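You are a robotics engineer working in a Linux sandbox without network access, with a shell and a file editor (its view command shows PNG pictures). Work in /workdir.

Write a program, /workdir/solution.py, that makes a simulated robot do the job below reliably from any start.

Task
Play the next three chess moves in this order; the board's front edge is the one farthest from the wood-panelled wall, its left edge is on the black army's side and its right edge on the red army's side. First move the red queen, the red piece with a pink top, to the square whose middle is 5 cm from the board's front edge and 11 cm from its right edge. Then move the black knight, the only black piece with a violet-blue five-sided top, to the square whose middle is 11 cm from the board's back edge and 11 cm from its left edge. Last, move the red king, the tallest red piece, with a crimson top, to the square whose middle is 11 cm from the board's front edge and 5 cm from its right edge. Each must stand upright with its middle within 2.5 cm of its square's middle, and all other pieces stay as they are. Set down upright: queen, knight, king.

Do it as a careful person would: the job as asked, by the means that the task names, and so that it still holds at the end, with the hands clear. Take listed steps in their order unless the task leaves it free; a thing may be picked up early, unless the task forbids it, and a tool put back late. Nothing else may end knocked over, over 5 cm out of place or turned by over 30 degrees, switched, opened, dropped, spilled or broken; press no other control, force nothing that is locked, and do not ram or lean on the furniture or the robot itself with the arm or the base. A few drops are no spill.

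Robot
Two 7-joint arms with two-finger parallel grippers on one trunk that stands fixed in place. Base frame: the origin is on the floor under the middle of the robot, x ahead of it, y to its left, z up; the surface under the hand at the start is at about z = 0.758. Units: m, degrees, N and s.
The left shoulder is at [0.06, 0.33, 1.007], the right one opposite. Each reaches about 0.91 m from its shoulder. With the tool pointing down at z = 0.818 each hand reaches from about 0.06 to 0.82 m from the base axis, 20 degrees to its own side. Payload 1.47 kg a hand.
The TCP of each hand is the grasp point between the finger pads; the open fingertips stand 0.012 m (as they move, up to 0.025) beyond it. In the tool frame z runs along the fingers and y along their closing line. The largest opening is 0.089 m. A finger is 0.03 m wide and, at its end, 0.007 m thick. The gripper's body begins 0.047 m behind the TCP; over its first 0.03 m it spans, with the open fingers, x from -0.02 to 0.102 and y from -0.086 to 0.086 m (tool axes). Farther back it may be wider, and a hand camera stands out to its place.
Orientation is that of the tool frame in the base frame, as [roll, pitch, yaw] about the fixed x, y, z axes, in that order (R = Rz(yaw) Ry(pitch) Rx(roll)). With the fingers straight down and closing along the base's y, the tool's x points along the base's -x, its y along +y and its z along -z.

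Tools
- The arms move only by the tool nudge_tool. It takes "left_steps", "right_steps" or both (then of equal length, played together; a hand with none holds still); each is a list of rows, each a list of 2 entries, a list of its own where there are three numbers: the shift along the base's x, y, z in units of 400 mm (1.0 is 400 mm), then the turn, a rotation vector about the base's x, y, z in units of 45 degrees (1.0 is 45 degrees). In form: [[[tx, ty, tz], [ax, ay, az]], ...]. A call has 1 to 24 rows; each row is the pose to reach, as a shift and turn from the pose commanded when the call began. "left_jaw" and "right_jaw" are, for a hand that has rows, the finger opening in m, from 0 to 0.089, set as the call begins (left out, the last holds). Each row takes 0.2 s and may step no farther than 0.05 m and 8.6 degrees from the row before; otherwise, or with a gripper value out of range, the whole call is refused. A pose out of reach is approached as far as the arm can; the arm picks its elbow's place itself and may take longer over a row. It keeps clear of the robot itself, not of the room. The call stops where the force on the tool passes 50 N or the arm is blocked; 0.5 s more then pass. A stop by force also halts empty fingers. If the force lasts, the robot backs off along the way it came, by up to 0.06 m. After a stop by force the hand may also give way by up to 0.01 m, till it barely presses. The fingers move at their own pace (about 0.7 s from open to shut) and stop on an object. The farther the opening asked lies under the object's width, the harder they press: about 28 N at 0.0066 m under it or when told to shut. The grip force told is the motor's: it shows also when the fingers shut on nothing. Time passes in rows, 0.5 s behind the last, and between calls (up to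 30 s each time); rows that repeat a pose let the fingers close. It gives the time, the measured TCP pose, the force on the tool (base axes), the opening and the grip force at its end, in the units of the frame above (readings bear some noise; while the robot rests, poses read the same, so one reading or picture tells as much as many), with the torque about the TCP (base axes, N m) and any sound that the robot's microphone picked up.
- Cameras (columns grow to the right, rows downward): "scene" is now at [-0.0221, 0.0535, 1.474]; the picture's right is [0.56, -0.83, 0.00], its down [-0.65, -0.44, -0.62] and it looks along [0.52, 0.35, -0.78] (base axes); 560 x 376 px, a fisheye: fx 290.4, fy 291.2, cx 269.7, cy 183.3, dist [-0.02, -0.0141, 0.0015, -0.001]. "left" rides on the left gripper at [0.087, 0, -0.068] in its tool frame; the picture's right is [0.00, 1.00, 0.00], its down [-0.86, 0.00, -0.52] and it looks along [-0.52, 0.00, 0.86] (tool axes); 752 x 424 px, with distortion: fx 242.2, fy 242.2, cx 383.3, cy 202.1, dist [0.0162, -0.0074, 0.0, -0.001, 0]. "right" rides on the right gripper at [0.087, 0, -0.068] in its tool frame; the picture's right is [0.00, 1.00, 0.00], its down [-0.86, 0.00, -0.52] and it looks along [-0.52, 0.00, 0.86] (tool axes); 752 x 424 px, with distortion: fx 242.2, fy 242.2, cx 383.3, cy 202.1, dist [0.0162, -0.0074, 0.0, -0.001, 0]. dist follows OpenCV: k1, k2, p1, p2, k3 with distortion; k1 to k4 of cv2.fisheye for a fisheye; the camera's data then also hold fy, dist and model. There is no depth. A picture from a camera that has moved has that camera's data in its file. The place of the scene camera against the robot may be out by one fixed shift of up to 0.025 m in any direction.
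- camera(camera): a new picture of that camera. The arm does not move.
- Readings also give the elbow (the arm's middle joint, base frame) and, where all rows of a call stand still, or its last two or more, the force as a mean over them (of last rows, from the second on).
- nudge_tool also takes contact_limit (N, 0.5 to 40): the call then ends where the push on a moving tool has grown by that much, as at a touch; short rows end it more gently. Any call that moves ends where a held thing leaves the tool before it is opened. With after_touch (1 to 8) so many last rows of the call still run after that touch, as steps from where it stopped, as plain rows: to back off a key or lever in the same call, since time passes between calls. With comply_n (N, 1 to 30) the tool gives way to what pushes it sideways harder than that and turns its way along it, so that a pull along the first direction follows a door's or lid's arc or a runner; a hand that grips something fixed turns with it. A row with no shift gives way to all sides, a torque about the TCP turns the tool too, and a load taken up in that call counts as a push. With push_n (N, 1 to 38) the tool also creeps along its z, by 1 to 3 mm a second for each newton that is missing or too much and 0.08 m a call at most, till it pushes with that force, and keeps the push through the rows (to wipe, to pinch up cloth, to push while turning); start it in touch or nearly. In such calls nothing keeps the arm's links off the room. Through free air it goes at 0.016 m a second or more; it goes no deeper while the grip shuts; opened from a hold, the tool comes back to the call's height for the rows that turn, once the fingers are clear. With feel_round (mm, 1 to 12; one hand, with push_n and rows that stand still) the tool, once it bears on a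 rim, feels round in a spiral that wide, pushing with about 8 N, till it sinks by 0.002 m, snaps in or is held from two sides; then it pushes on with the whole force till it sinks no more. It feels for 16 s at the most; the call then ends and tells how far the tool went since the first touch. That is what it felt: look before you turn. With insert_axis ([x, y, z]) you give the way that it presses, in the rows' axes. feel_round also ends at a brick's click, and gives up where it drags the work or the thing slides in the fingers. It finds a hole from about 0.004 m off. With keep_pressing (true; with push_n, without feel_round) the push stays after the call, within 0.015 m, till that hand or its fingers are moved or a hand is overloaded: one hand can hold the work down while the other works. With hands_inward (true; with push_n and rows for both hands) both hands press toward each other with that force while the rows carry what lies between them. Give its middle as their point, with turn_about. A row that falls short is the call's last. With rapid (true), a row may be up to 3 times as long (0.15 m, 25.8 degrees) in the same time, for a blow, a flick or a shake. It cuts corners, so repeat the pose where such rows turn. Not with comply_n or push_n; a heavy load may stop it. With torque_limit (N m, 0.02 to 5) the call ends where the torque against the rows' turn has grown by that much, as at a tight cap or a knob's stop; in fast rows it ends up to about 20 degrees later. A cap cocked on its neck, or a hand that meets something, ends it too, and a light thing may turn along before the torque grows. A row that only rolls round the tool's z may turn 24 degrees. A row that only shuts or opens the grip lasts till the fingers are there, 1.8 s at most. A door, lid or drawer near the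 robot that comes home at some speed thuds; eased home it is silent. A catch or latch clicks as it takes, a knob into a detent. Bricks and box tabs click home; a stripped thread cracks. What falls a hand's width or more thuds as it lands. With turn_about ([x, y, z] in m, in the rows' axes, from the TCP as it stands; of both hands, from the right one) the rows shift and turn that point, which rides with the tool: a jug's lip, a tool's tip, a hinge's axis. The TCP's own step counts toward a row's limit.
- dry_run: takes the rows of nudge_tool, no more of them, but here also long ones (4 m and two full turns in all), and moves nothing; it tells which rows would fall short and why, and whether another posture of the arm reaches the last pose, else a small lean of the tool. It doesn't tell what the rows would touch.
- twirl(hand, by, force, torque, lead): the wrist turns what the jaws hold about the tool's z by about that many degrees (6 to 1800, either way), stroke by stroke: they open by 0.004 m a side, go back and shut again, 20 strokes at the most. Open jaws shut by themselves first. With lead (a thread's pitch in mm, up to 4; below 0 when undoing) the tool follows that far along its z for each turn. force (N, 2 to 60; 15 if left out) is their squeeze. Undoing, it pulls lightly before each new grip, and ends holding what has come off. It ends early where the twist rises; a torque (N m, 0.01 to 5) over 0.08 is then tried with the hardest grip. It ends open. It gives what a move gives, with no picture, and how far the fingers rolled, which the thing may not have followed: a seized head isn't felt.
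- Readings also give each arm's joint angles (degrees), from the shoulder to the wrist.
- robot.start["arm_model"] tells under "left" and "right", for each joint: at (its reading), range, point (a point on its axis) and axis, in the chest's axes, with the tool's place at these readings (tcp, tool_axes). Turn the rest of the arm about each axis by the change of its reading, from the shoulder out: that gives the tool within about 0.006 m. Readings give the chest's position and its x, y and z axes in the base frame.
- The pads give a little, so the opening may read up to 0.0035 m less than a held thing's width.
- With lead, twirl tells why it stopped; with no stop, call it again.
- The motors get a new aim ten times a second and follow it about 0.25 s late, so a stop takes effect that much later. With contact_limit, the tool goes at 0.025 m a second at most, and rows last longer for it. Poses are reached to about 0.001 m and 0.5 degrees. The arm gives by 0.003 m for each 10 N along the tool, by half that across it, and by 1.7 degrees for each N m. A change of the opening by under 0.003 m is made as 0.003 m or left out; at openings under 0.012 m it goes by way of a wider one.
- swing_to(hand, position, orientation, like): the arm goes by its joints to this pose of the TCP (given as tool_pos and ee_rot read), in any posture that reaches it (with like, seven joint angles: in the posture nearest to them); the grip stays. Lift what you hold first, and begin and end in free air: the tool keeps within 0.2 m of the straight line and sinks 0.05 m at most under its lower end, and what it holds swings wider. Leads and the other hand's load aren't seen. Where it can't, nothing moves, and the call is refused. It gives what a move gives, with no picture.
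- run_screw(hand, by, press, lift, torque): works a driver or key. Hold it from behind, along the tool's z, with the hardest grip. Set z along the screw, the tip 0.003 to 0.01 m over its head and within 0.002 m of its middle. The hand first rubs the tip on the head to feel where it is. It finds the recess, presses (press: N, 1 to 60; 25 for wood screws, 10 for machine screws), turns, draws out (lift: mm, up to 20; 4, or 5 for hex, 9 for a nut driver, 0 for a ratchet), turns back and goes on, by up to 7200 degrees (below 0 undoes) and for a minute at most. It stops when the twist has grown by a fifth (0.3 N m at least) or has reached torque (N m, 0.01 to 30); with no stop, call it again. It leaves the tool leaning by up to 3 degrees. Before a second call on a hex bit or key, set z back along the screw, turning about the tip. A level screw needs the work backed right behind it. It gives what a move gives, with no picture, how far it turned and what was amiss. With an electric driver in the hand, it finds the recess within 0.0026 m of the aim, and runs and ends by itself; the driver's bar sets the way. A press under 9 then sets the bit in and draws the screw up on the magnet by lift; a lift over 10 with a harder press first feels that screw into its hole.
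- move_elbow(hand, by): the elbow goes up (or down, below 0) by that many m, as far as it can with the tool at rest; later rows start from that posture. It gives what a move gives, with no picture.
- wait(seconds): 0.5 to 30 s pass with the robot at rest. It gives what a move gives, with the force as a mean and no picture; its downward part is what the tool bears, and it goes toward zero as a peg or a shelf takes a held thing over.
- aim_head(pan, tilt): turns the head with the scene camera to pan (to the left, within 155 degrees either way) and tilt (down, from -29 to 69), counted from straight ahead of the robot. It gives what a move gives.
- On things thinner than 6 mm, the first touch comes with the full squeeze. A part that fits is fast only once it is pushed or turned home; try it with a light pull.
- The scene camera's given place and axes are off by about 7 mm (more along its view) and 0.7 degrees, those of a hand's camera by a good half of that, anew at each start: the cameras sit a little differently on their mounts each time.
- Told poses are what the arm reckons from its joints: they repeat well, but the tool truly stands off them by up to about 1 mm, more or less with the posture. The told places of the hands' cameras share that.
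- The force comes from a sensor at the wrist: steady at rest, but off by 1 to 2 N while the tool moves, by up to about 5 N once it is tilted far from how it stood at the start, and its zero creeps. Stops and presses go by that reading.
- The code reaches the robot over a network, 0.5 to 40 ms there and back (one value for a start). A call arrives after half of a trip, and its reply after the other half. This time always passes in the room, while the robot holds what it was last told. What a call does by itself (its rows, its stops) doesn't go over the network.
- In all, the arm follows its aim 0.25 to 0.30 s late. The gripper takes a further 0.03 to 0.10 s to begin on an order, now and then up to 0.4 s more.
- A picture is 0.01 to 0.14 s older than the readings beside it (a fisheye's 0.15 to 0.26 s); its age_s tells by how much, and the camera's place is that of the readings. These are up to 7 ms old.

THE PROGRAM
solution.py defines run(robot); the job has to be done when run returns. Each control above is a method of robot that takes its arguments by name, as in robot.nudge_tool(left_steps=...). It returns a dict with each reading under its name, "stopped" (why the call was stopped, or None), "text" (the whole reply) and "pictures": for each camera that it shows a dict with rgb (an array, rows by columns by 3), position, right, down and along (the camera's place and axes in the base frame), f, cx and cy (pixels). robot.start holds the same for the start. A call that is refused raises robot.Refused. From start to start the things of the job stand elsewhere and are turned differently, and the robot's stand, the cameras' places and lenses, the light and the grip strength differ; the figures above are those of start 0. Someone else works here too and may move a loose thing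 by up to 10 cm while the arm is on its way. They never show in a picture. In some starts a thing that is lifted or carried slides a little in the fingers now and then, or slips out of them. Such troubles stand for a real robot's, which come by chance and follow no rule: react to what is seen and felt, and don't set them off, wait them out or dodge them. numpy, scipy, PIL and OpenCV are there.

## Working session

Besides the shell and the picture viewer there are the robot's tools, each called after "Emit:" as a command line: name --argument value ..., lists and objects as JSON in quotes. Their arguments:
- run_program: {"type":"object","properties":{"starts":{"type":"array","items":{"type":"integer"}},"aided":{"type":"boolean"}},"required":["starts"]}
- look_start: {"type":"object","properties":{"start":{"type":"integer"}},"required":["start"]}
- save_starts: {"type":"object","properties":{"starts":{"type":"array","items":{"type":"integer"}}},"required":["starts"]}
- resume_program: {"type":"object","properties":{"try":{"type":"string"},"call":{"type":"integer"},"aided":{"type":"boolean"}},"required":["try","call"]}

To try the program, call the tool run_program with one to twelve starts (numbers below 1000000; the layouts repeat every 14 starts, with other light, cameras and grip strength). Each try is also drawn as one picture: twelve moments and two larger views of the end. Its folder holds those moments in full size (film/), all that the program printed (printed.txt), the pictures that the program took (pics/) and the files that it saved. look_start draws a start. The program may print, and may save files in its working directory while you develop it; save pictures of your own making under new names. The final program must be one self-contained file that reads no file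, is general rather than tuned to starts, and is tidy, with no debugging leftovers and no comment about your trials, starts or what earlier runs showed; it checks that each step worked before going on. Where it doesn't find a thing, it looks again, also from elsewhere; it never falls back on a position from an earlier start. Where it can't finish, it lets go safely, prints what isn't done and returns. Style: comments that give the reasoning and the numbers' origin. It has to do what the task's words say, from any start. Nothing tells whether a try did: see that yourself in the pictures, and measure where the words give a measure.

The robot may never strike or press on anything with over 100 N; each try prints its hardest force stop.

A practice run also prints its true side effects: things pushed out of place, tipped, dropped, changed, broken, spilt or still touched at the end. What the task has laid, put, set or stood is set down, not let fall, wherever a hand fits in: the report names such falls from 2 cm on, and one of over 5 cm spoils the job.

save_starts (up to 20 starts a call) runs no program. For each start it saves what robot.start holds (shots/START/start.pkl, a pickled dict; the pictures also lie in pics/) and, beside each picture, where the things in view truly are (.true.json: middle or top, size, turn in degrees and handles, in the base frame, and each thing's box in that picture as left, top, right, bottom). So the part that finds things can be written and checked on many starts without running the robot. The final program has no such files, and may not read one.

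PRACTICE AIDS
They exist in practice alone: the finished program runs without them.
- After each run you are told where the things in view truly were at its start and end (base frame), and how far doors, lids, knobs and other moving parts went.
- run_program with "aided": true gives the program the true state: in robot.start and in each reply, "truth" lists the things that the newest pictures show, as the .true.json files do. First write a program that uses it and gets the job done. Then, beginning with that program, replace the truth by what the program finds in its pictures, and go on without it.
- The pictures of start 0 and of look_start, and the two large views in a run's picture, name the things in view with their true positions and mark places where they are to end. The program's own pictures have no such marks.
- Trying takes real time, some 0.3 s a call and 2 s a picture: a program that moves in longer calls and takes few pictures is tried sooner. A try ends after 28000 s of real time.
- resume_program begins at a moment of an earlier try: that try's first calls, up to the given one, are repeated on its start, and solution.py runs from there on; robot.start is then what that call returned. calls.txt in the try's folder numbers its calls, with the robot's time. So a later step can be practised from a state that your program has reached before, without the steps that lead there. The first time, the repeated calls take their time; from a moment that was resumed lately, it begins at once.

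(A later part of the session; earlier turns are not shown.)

View /tmp/m_right.png

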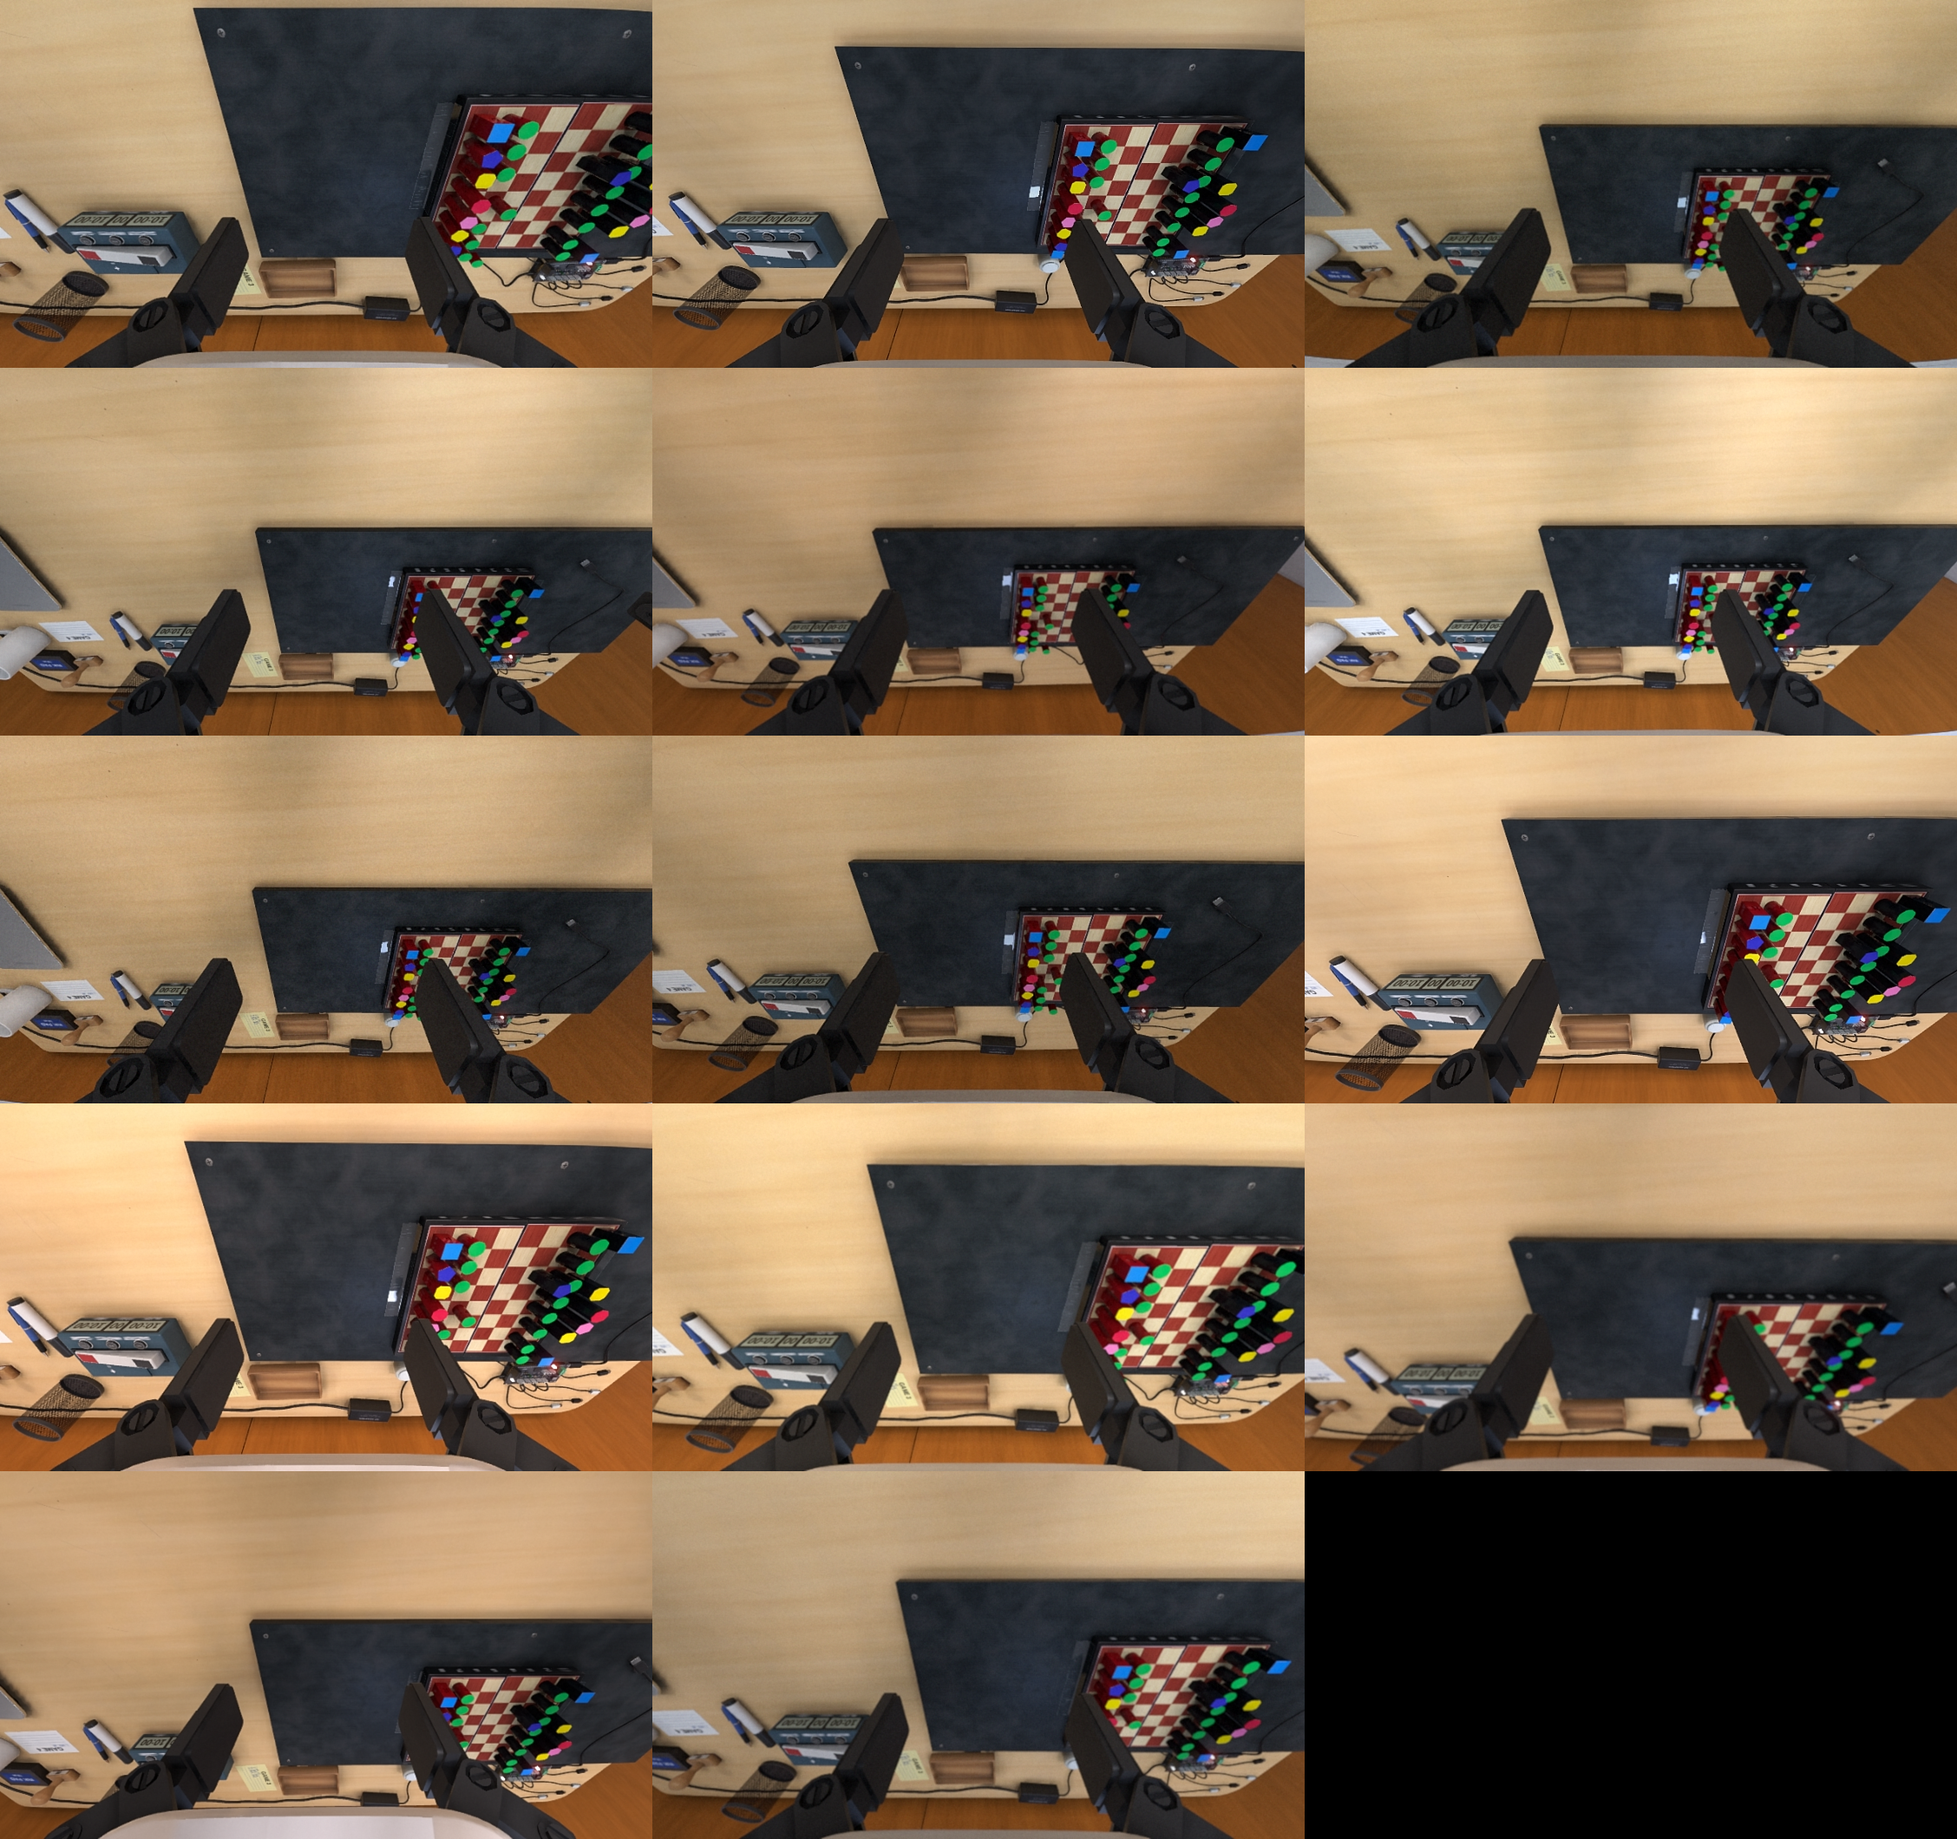

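View /tmp/m_scene.png

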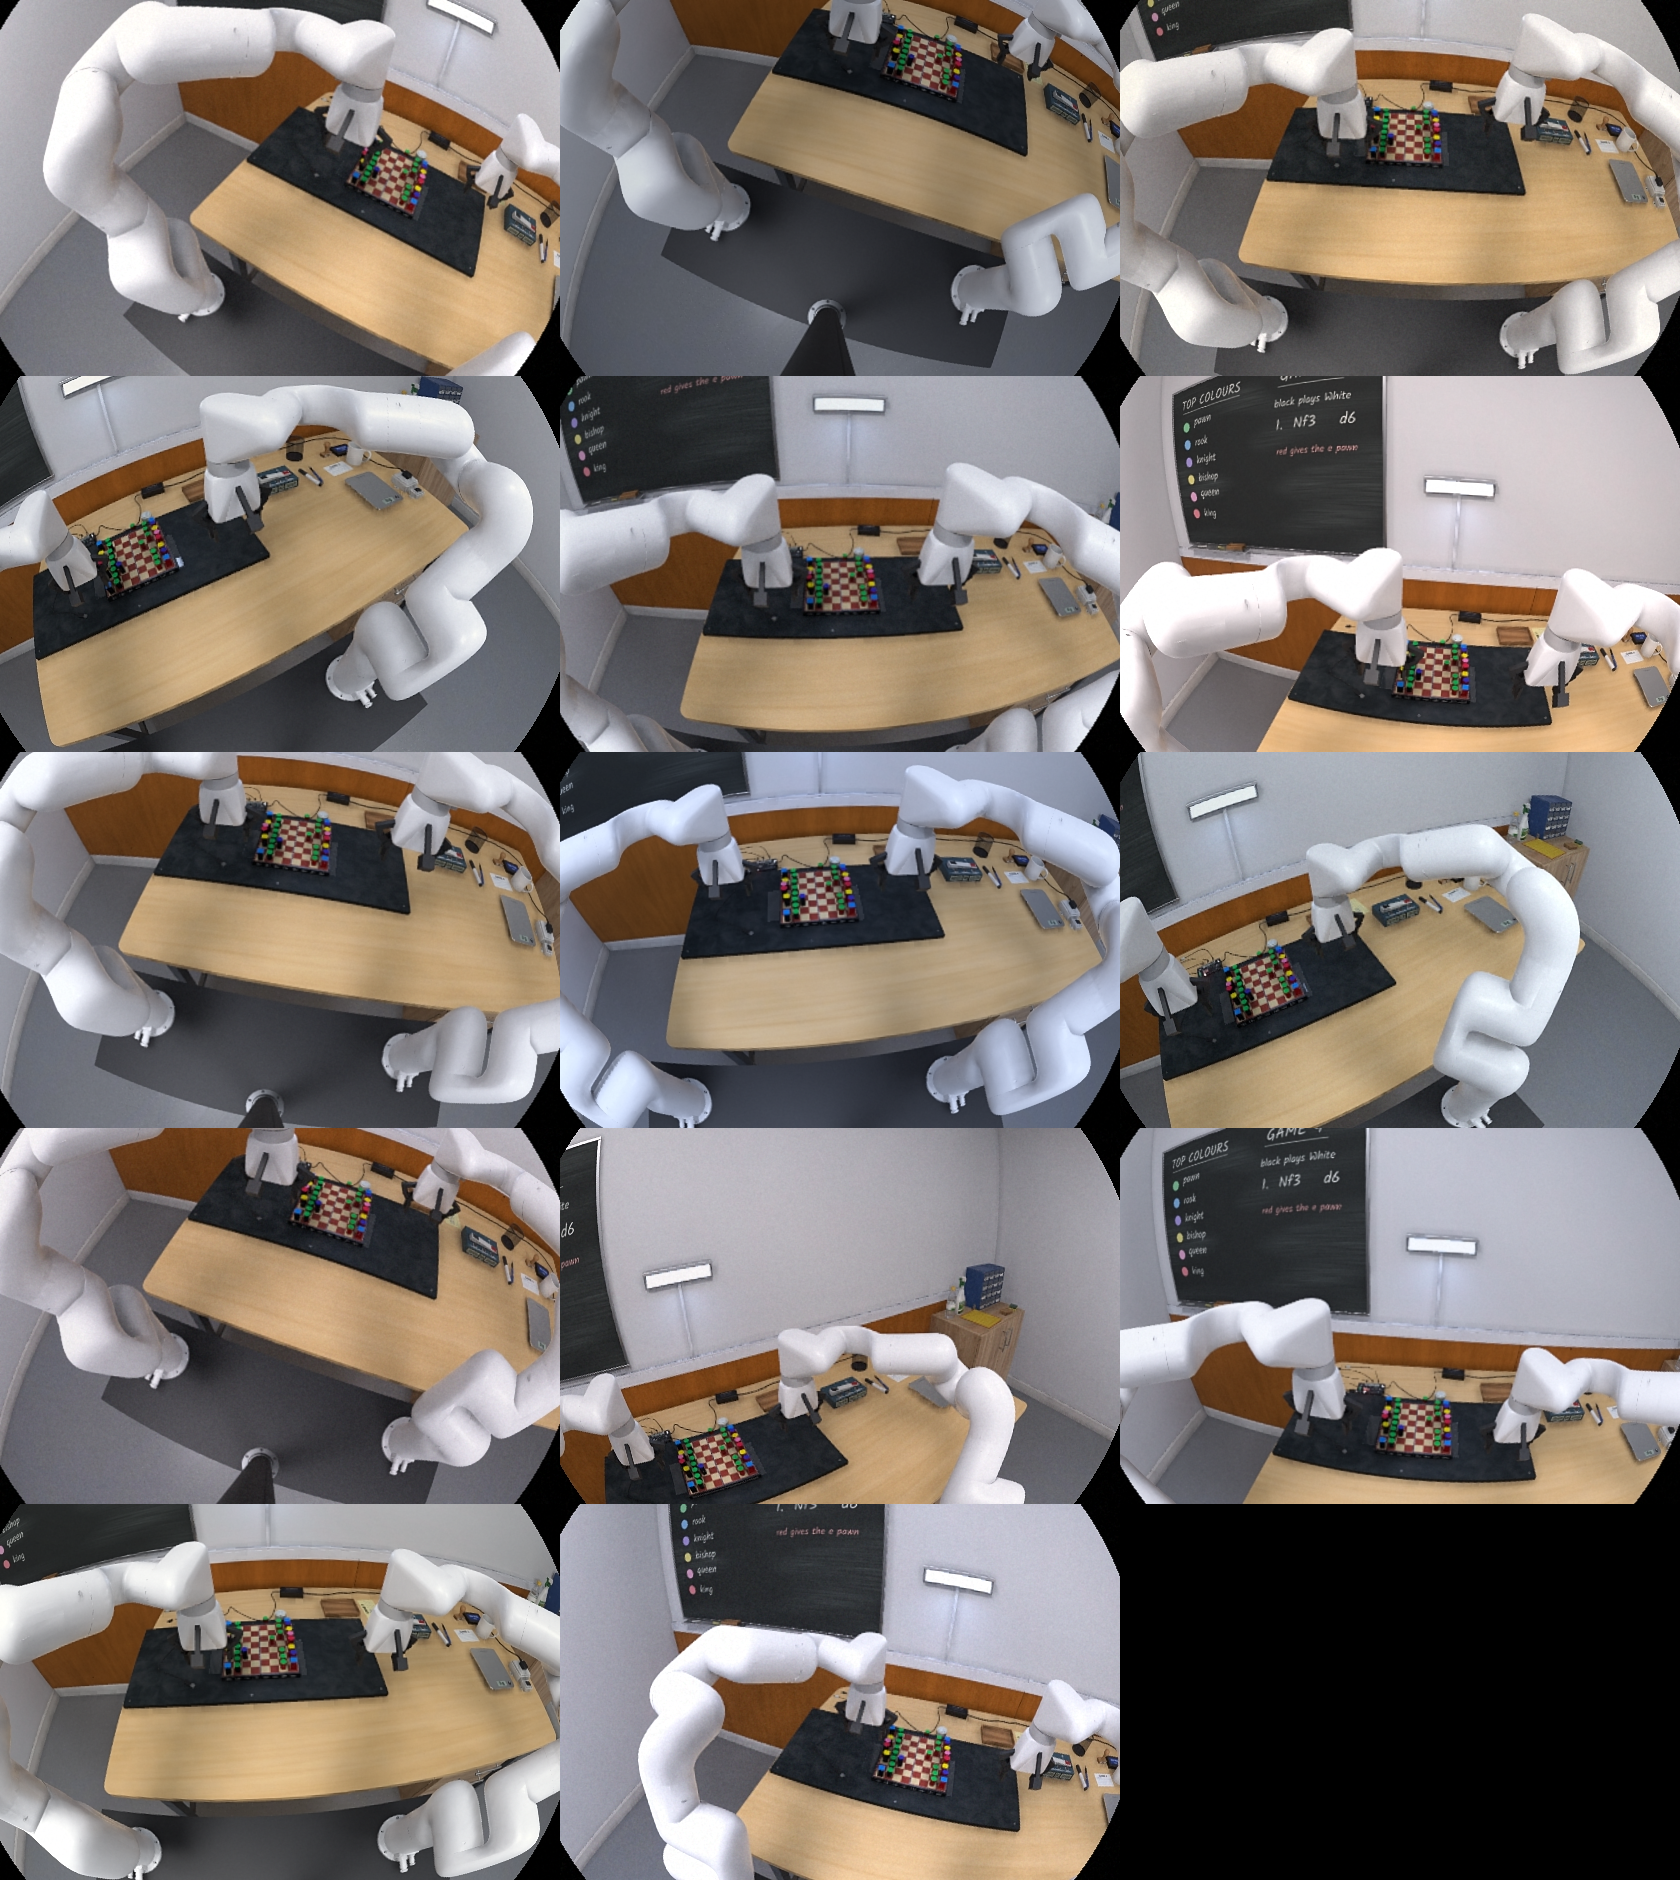

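```bash
cd /workdir; python3 -c "
import json,pickle
import numpy as np
allp={}
for s in range(14):
  for c in ['left','right','scene']:
    t=json.load(open(f'shots/{s}/pics/000_{c}.true.json'))['things']
    g=[x for x in t if 'g5' in x['name']][0]['top']
    for x in t:
        p=np.array(x.get('centre',x.get('top')))-[0,g[1]-0.034,0]
        allp[(x['name'],round(p[0],3),round(p[1],3))]=(x['size'],x['yaw'],x.get('foot_top_z'))
for k in sorted(allp,key=lambda k:(round(k[2]*40),k[1])): print(k,allp[k])
"
python3 -c "
from PIL import Image
a=Image.open('shots/9/pics/000_right.png').crop((440,100,752,340)).resize((1248,960),Image.LANCZOS); a.save('/tmp/a.png')
a=Image.open('shots/13/pics/000_left.png').resize((1504,848),Image.LANCZOS); a.save('/tmp/b.png')
"
```

```text
('chess rook', np.float64(0.604), np.float64(-0.052)) ([0.019, 0.019, 0.035], -91.0, [0.778, 0.813])
('chess knight', np.float64(0.632), np.float64(-0.053)) ([0.021, 0.02, 0.04], -60.0, [0.778, 0.819])
('chess bishop', np.float64(0.657), np.float64(-0.05)) ([0.018, 0.018, 0.04], -4.0, [0.778, 0.818])
('chess king', np.float64(0.685), np.float64(-0.051)) ([0.019, 0.019, 0.051], -48.0, [0.778, 0.829])
('chess queen', np.float64(0.714), np.float64(-0.052)) ([0.021, 0.018, 0.046], -31.0, [0.778, 0.824])
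('chess bishop', np.float64(0.743), np.float64(-0.052)) ([0.018, 0.018, 0.04], -32.0, [0.778, 0.818])
('chess knight', np.float64(0.773), np.float64(-0.05)) ([0.021, 0.02, 0.04], -32.0, [0.778, 0.819])
('chess pawn', np.float64(0.604), np.float64(-0.021)) ([0.018, 0.018, 0.03], -98.0, [0.778, 0.807])
('chess pawn', np.float64(0.628), np.float64(-0.022)) ([0.018, 0.018, 0.03], -140.0, [0.778, 0.807])
('chess pawn', np.float64(0.656), np.float64(-0.021)) ([0.018, 0.018, 0.03], -35.0, [0.778, 0.807])
('chess square e7', np.float64(0.686), np.float64(-0.022)) ([0.008, 0.008], -90.0, None)
('chess board', np.float64(0.701), np.float64(-0.013)) ([0.124, 0.247, 0.021], -90.0, [0.758, 0.779])
('chess pawn', np.float64(0.741), np.float64(-0.021)) ([0.018, 0.018, 0.03], -20.0, [0.778, 0.807])
('chess square g5', np.float64(0.63), np.float64(0.034)) ([0.008, 0.008], -90.0, None)
('chess square d4', np.float64(0.712), np.float64(0.066)) ([0.008, 0.008], -90.0, None)
('chess knight', np.float64(0.656), np.float64(0.097)) ([0.021, 0.02, 0.04], -78.0, [0.778, 0.818])
('chess pawn', np.float64(0.601), np.float64(0.12)) ([0.018, 0.018, 0.03], -52.0, [0.778, 0.807])
('chess pawn', np.float64(0.627), np.float64(0.12)) ([0.018, 0.018, 0.03], 60.0, [0.778, 0.807])
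('chess pawn', np.float64(0.654), np.float64(0.122)) ([0.018, 0.018, 0.03], -60.0, [0.778, 0.807])
('chess pawn', np.float64(0.681), np.float64(0.121)) ([0.018, 0.018, 0.03], 0.0, [0.778, 0.807])
('chess pawn', np.float64(0.708), np.float64(0.12)) ([0.018, 0.018, 0.03], 30.0, [0.778, 0.807])
('chess rook', np.float64(0.596), np.float64(0.148)) ([0.019, 0.019, 0.035], -90.0, [0.778, 0.813])
('chess bishop', np.float64(0.659), np.float64(0.147)) ([0.018, 0.018, 0.04], 2.0, [0.778, 0.818])
('chess king', np.float64(0.686), np.float64(0.154)) ([0.019, 0.019, 0.051], -10.0, [0.778, 0.829])
('chess queen', np.float64(0.712), np.float64(0.155)) ([0.021, 0.018, 0.046], -60.0, [0.778, 0.824])
('chess queen', np.float64(0.712), np.float64(0.156)) ([0.021, 0.018, 0.046], -60.0, [0.778, 0.824])
('usb plug', np.float64(0.573), np.float64(0.278)) ([0.042, 0.015, 0.008], -124.0, [0.758, 0.766])
```

View /tmp/a.png

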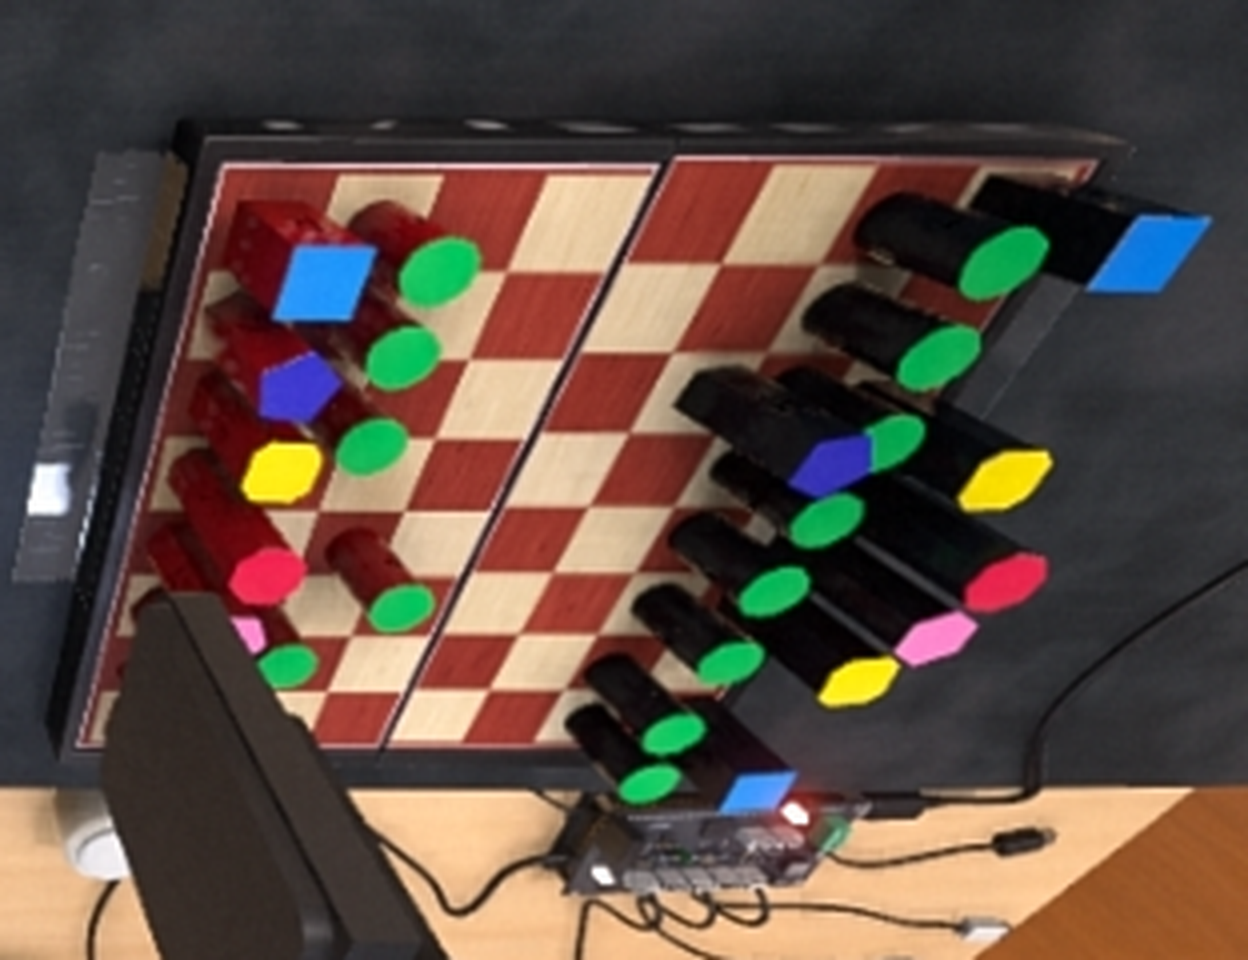

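View /tmp/b.png

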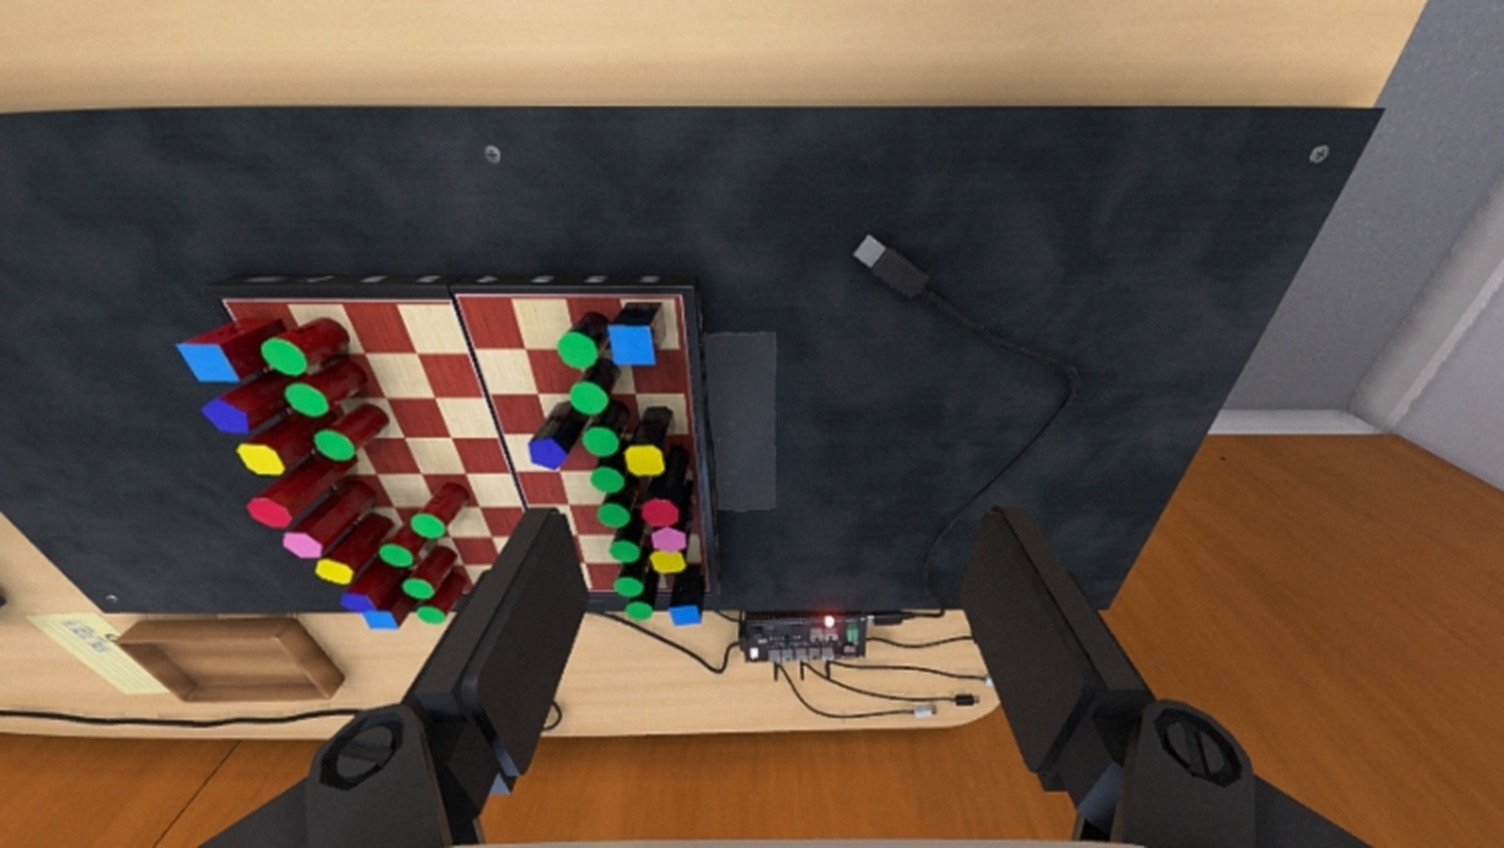

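```bash
mkdir -p /workdir/dev; cd /workdir; cat > dev/base.py <<'EOF'
import numpy as np, pickle, time
from scipy.spatial.transform import Rotation as Rot

def tool_R(yaw, lean=0.0):
    """yaw: heading of tool x (camera side); lean: fingers tip toward that heading."""
    R0 = np.diag([1.0, -1.0, -1.0])
    return Rot.from_euler('z', yaw, degrees=True).as_matrix() @ Rot.from_euler('y', -lean, degrees=True).as_matrix() @ R0

class Dev:
    def __init__(s, robot):
        s.r = robot; s.last = robot.start; s.log = []
    def pose(s, h):
        return np.array(s.last[h+'_tool_pos']), Rot.from_euler('xyz', s.last[h+'_ee_rot'], degrees=True).as_matrix()
    def go(s, h, p, R=None, jaw=None, step=0.04, **kw):
        p0, R0 = s.pose(h)
        if R is None: R = R0
        d = np.array(p)-p0; rv = Rot.from_matrix(R@R0.T).as_rotvec(degrees=True)
        n = int(max(1, np.ceil(np.linalg.norm(d)/step), np.ceil(np.linalg.norm(rv)/8)))
        rows = [[list(d*(i/n)/0.4), list(rv*(i/n)/45)] for i in range(1, n+1)]
        a = {h+'_steps': rows}
        if jaw is not None: a[h+'_jaw'] = jaw
        t=time.time()
        s.last = s.r.nudge_tool(**a, **kw)
        print('go', h, np.round(p,4), n, 'rows ->', s.last[h+'_tool_pos'], s.last[h+'_ee_rot'], s.last[h+'_joint angles'], s.last['stopped'], 'F', s.last[h+'_contact_force'], 'w', s.last[h+'_width'], 't', s.last['time'], list(s.last['pictures']), round(time.time()-t,2))
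        return s.last
    def snap(s, h, tag=''):
        t=time.time()
        r = s.r.camera(camera=h)
        print('snap', list(r.keys()), round(time.time()-t,2))
        p,R=s.pose(h)
        s.log.append(dict(tag=tag, hand=h, p=p, R=R, pic={k:v for k,v in r['pictures'][h].items()}, truth=r.get('truth'), width=s.last[h+'_width']))
    def save(s):
        pickle.dump(s.log, open('log.pkl','wb'))
EOF
cat dev/base.py > solution.py; cat >> solution.py <<'EOF'

def run(robot):
    d = Dev(robot)
    for h, sg in (('left', 1), ('right', -1)):
        r = d.go(h, [0.5, sg*0.3, 1.0], tool_R(180+sg*85))
        r = d.go(h, [0.5, sg*0.3, 1.0], tool_R(180+sg*170))
    print(r['text'])
    print(robot.dry_run(right_steps=[[[0.5,0.5,-0.4],[0,0,0]],[[0.8,0.8,-0.4],[0,0,0]]]))
    for (p, yaw, lean) in [([0.66,-0.01,0.97],20,20), ([0.66,-0.08,0.92],80,10), ([0.66,0.02,0.92],-40,10), ([0.62,-0.05,0.92],20,0), ([0.70,-0.05,0.92],20,35)]:
        d.go('right', p, tool_R(yaw, lean))
        d.snap('right')
    r=robot.camera(camera='right'); print(r['text'])
    d.go('right', [0.5,-0.25,0.9], tool_R(0,0))
    for w in (0.06,0.03,0.02,0.0):
        d.go('right', [0.45,-0.25,0.9], tool_R(0,0), jaw=w)
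        d.last=robot.wait(seconds=0.5)
        d.snap('right','jaw')
    for w in (0.02,0.03,0.05):
        d.go('right', [0.56,-0.25,0.80], tool_R(0,0), jaw=w)
        d.go('right', [0.56,-0.25,0.776], tool_R(0,0), step=0.00101, contact_limit=3)
        print(d.last['text'])
        d.last=robot.wait(seconds=0.5); print(d.last['right_contact_force'], d.last['right_tool_pos'])
    for lean in (15,30):
        d.go('right', [0.56,-0.25,0.82], tool_R(0,lean), jaw=0.02)
        d.go('right', [0.56,-0.25,0.798], tool_R(0,lean), jaw=0.02)
        d.go('right', [0.56,-0.25,0.776], tool_R(0,lean), step=0.00101, contact_limit=3)
        d.last=robot.wait(seconds=0.5); print(d.last['right_contact_force'], d.last['right_tool_pos'])
    d.go('right', [0.5,-0.3,0.95], tool_R(0,0), jaw=0.03)
    d.save()
EOF
```

```text
(no output)
```

Emit:
run_program --starts '[2]' --aided true

```text
start 2: the program ran to its end; ended at 70 s after 47 calls; force stops 0; side effects: none; picture: runs/002_start2/film.png
truly, at the start (base frame, m): chess queen middle [0.714, -0.102, 0.801], turned -31.0 degrees; chess square g5 top [0.63, -0.016, 0.778], turned -90.0 degrees; chess knight middle [0.656, 0.047, 0.798], turned -78.0 degrees; chess square d4 top [0.712, 0.016, 0.778], turned -90.0 degrees; chess king middle [0.685, -0.101, 0.803], turned -48.0 degrees; chess square e7 top [0.686, -0.072, 0.778], turned -90.0 degrees; chess rook middle [0.596, 0.098, 0.795], turned -90.0 degrees; chess pawn middle [0.601, 0.07, 0.793], turned -52.0 degrees; chess pawn middle [0.627, 0.07, 0.793], turned 60.0 degrees; usb plug middle [0.573, 0.228, 0.762], turned -124.0 degrees; chess bishop middle [0.659, 0.097, 0.798], turned 2.0 degrees; chess pawn middle [0.654, 0.072, 0.793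], turned -60.0 degrees; chess king middle [0.686, 0.104, 0.803], turned -10.0 degrees; chess rook middle [0.604, -0.102, 0.795], turned -91.0 degrees; chess pawn middle [0.681, 0.071, 0.793], turned 0.0 degrees; chess knight middle [0.632, -0.103, 0.798], turned -60.0 degrees
truly, at the end (base frame, m): chess square g5 top [0.63, -0.016, 0.778], turned -90.0 degrees; chess knight middle [0.656, 0.047, 0.798], turned -78.0 degrees; chess square d4 top [0.712, 0.016, 0.778], turned -90.0 degrees; chess king middle [0.685, -0.101, 0.803], turned -48.0 degrees; chess square e7 top [0.686, -0.072, 0.778], turned -90.0 degrees; usb plug middle [0.573, 0.228, 0.762], turned -124.0 degrees; chess rook middle [0.604, -0.102, 0.795], turned -91.0 degrees; chess knight middle [0.632, -0.103, 0.798], turned -60.0 degrees; chess bishop middle [0.657, -0.1, 0.798], turned -4.0 degrees; chess pawn middle [0.604, -0.071, 0.793], turned -98.0 degrees; chess rook middle [0.596, 0.098, 0.795], turned -90.0 degrees; chess pawn middle [0.628, -0.072, 0.793], turned -140.0 degrees; chess pawn middle [0.601, 0.07, 0.793], turned -52.0 degrees; usb lead middle [0.722, 0.307, 0.76]; chess bishop middle [0.659, 0.097, 0.798], turned 2.0 degrees; chess king middle [0.686, 0.104, 0.803], turned -10.0 degrees
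, 0.05, 0.0]
left_width: 0.0888
left_grip_force: 0.1
left_joint angles: [15.1, -6.8, -10.7, 118.8, -1.3, 67.8, -5.2]
left_elbow: [0.079, 0.3352, 1.3039]
right_tool_pos: [0.56, -0.2493, 0.7813]
right_ee_rot: [-180.0, -0.1, 0.2]
right_contact_force: [0.0, 0.2, 0.3]
right_moment: [-0.03, 0.0, 0.01]
right_width: 0.05
right_grip_force: 0.1
right_joint angles: [52.7, 32.3, -45.5, 118.5, 34.0, 42.8, -14.5]
right_elbow: [0.204, -0.203, 1.235]
right joints allow a turn about the tool's z of: [210.0, -220.0]
chest position: [-0.0002, -0.0001, 1.0071]
chest axes: [[1.0, 0.0, 0.0], [0.0, 1.0, 0.0], [0.0, 0.0, 1.0]]
head pan, tilt: [3.8, 52.9]
stopped in row 21 (right hand): the force on the tool changed by as much as was asked; the commanded pose now lies on the row's line, as far along as the tool got
[0.0, 0.1, 0.1] [0.56, -0.2493, 0.7813]
go right [ 0.56 -0.25  0.82] 2 rows -> [0.5603, -0.2501, 0.8191] [-179.7, -14.7, 0.1] [61.8, 21.0, -50.4, 131.8, 33.2, 23.2, -14.1] None F [-0.2, 0.2, -0.1] w 0.02 t 57.3 [] 0.93
go right [ 0.56  -0.25   0.798] 1 rows -> [0.5594, -0.2504, 0.7981] [179.8, -15.2, -0.2] [58.3, 23.7, -45.6, 132.0, 37.5, 19.8, -16.6] None F [-0.1, 0.1, -0.4] w 0.02 t 58.0 [] 0.89
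go right [ 0.56  -0.25   0.776] 22 rows -> [0.56, -0.2505, 0.7868] [179.9, -15.2, -0.1] [55.5, 25.1, -42.3, 131.6, 40.1, 18.5, -18.8] stopped in row 14 (right hand): the force on the tool changed by as much as was asked; the commanded pose now lies on the row's line, as far along as the tool got F [0.1, 0.1, 0.3] w 0.02 t 61.4 [] 3.63
[0.1, 0.2, 0.0] [0.5602, -0.2503, 0.7868]
go right [ 0.56 -0.25  0.82] 2 rows -> [0.5593, -0.2493, 0.8202] [-179.8, -29.9, -0.1] [47.4, 16.3, -27.9, 140.2, 51.9, -4.2, -30.3] None F [-0.1, 0.2, -0.2] w 0.02 t 63.4 [] 1.24
go right [ 0.56  -0.25   0.798] 1 rows -> [0.5607, -0.2508, 0.7977] [-179.9, -29.9, -0.1] [28.2, 18.9, -7.6, 138.6, 56.0, -9.8, -35.9] None F [0.0, 0.1, 0.3] w 0.02 t 64.3 [] 1.22
go right [ 0.56  -0.25   0.776] 22 rows -> [0.5604, -0.2502, 0.7875] [-179.9, -29.9, -0.1] [21.0, 20.5, -0.2, 138.6, 54.2, -12.4, -35.2] stopped in row 13 (right hand): the force on the tool changed by as much as was asked; the commanded pose now lies on the row's line, as far along as the tool got F [-0.2, 0.1, 0.7] w 0.02 t 67.4 [] 4.15
[-0.2, 0.0, 0.5] [0.5604, -0.2502, 0.7875]
go right [ 0.5  -0.3   0.95] 5 rows -> [0.5, -0.3011, 0.9498] [-179.9, -0.4, 0.1] [109.3, 14.8, -109.7, 124.7, 16.1, 61.0, -9.1] None F [0.3, 0.4, 0.2] w 0.03 t 70.2 [] 1.72
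```

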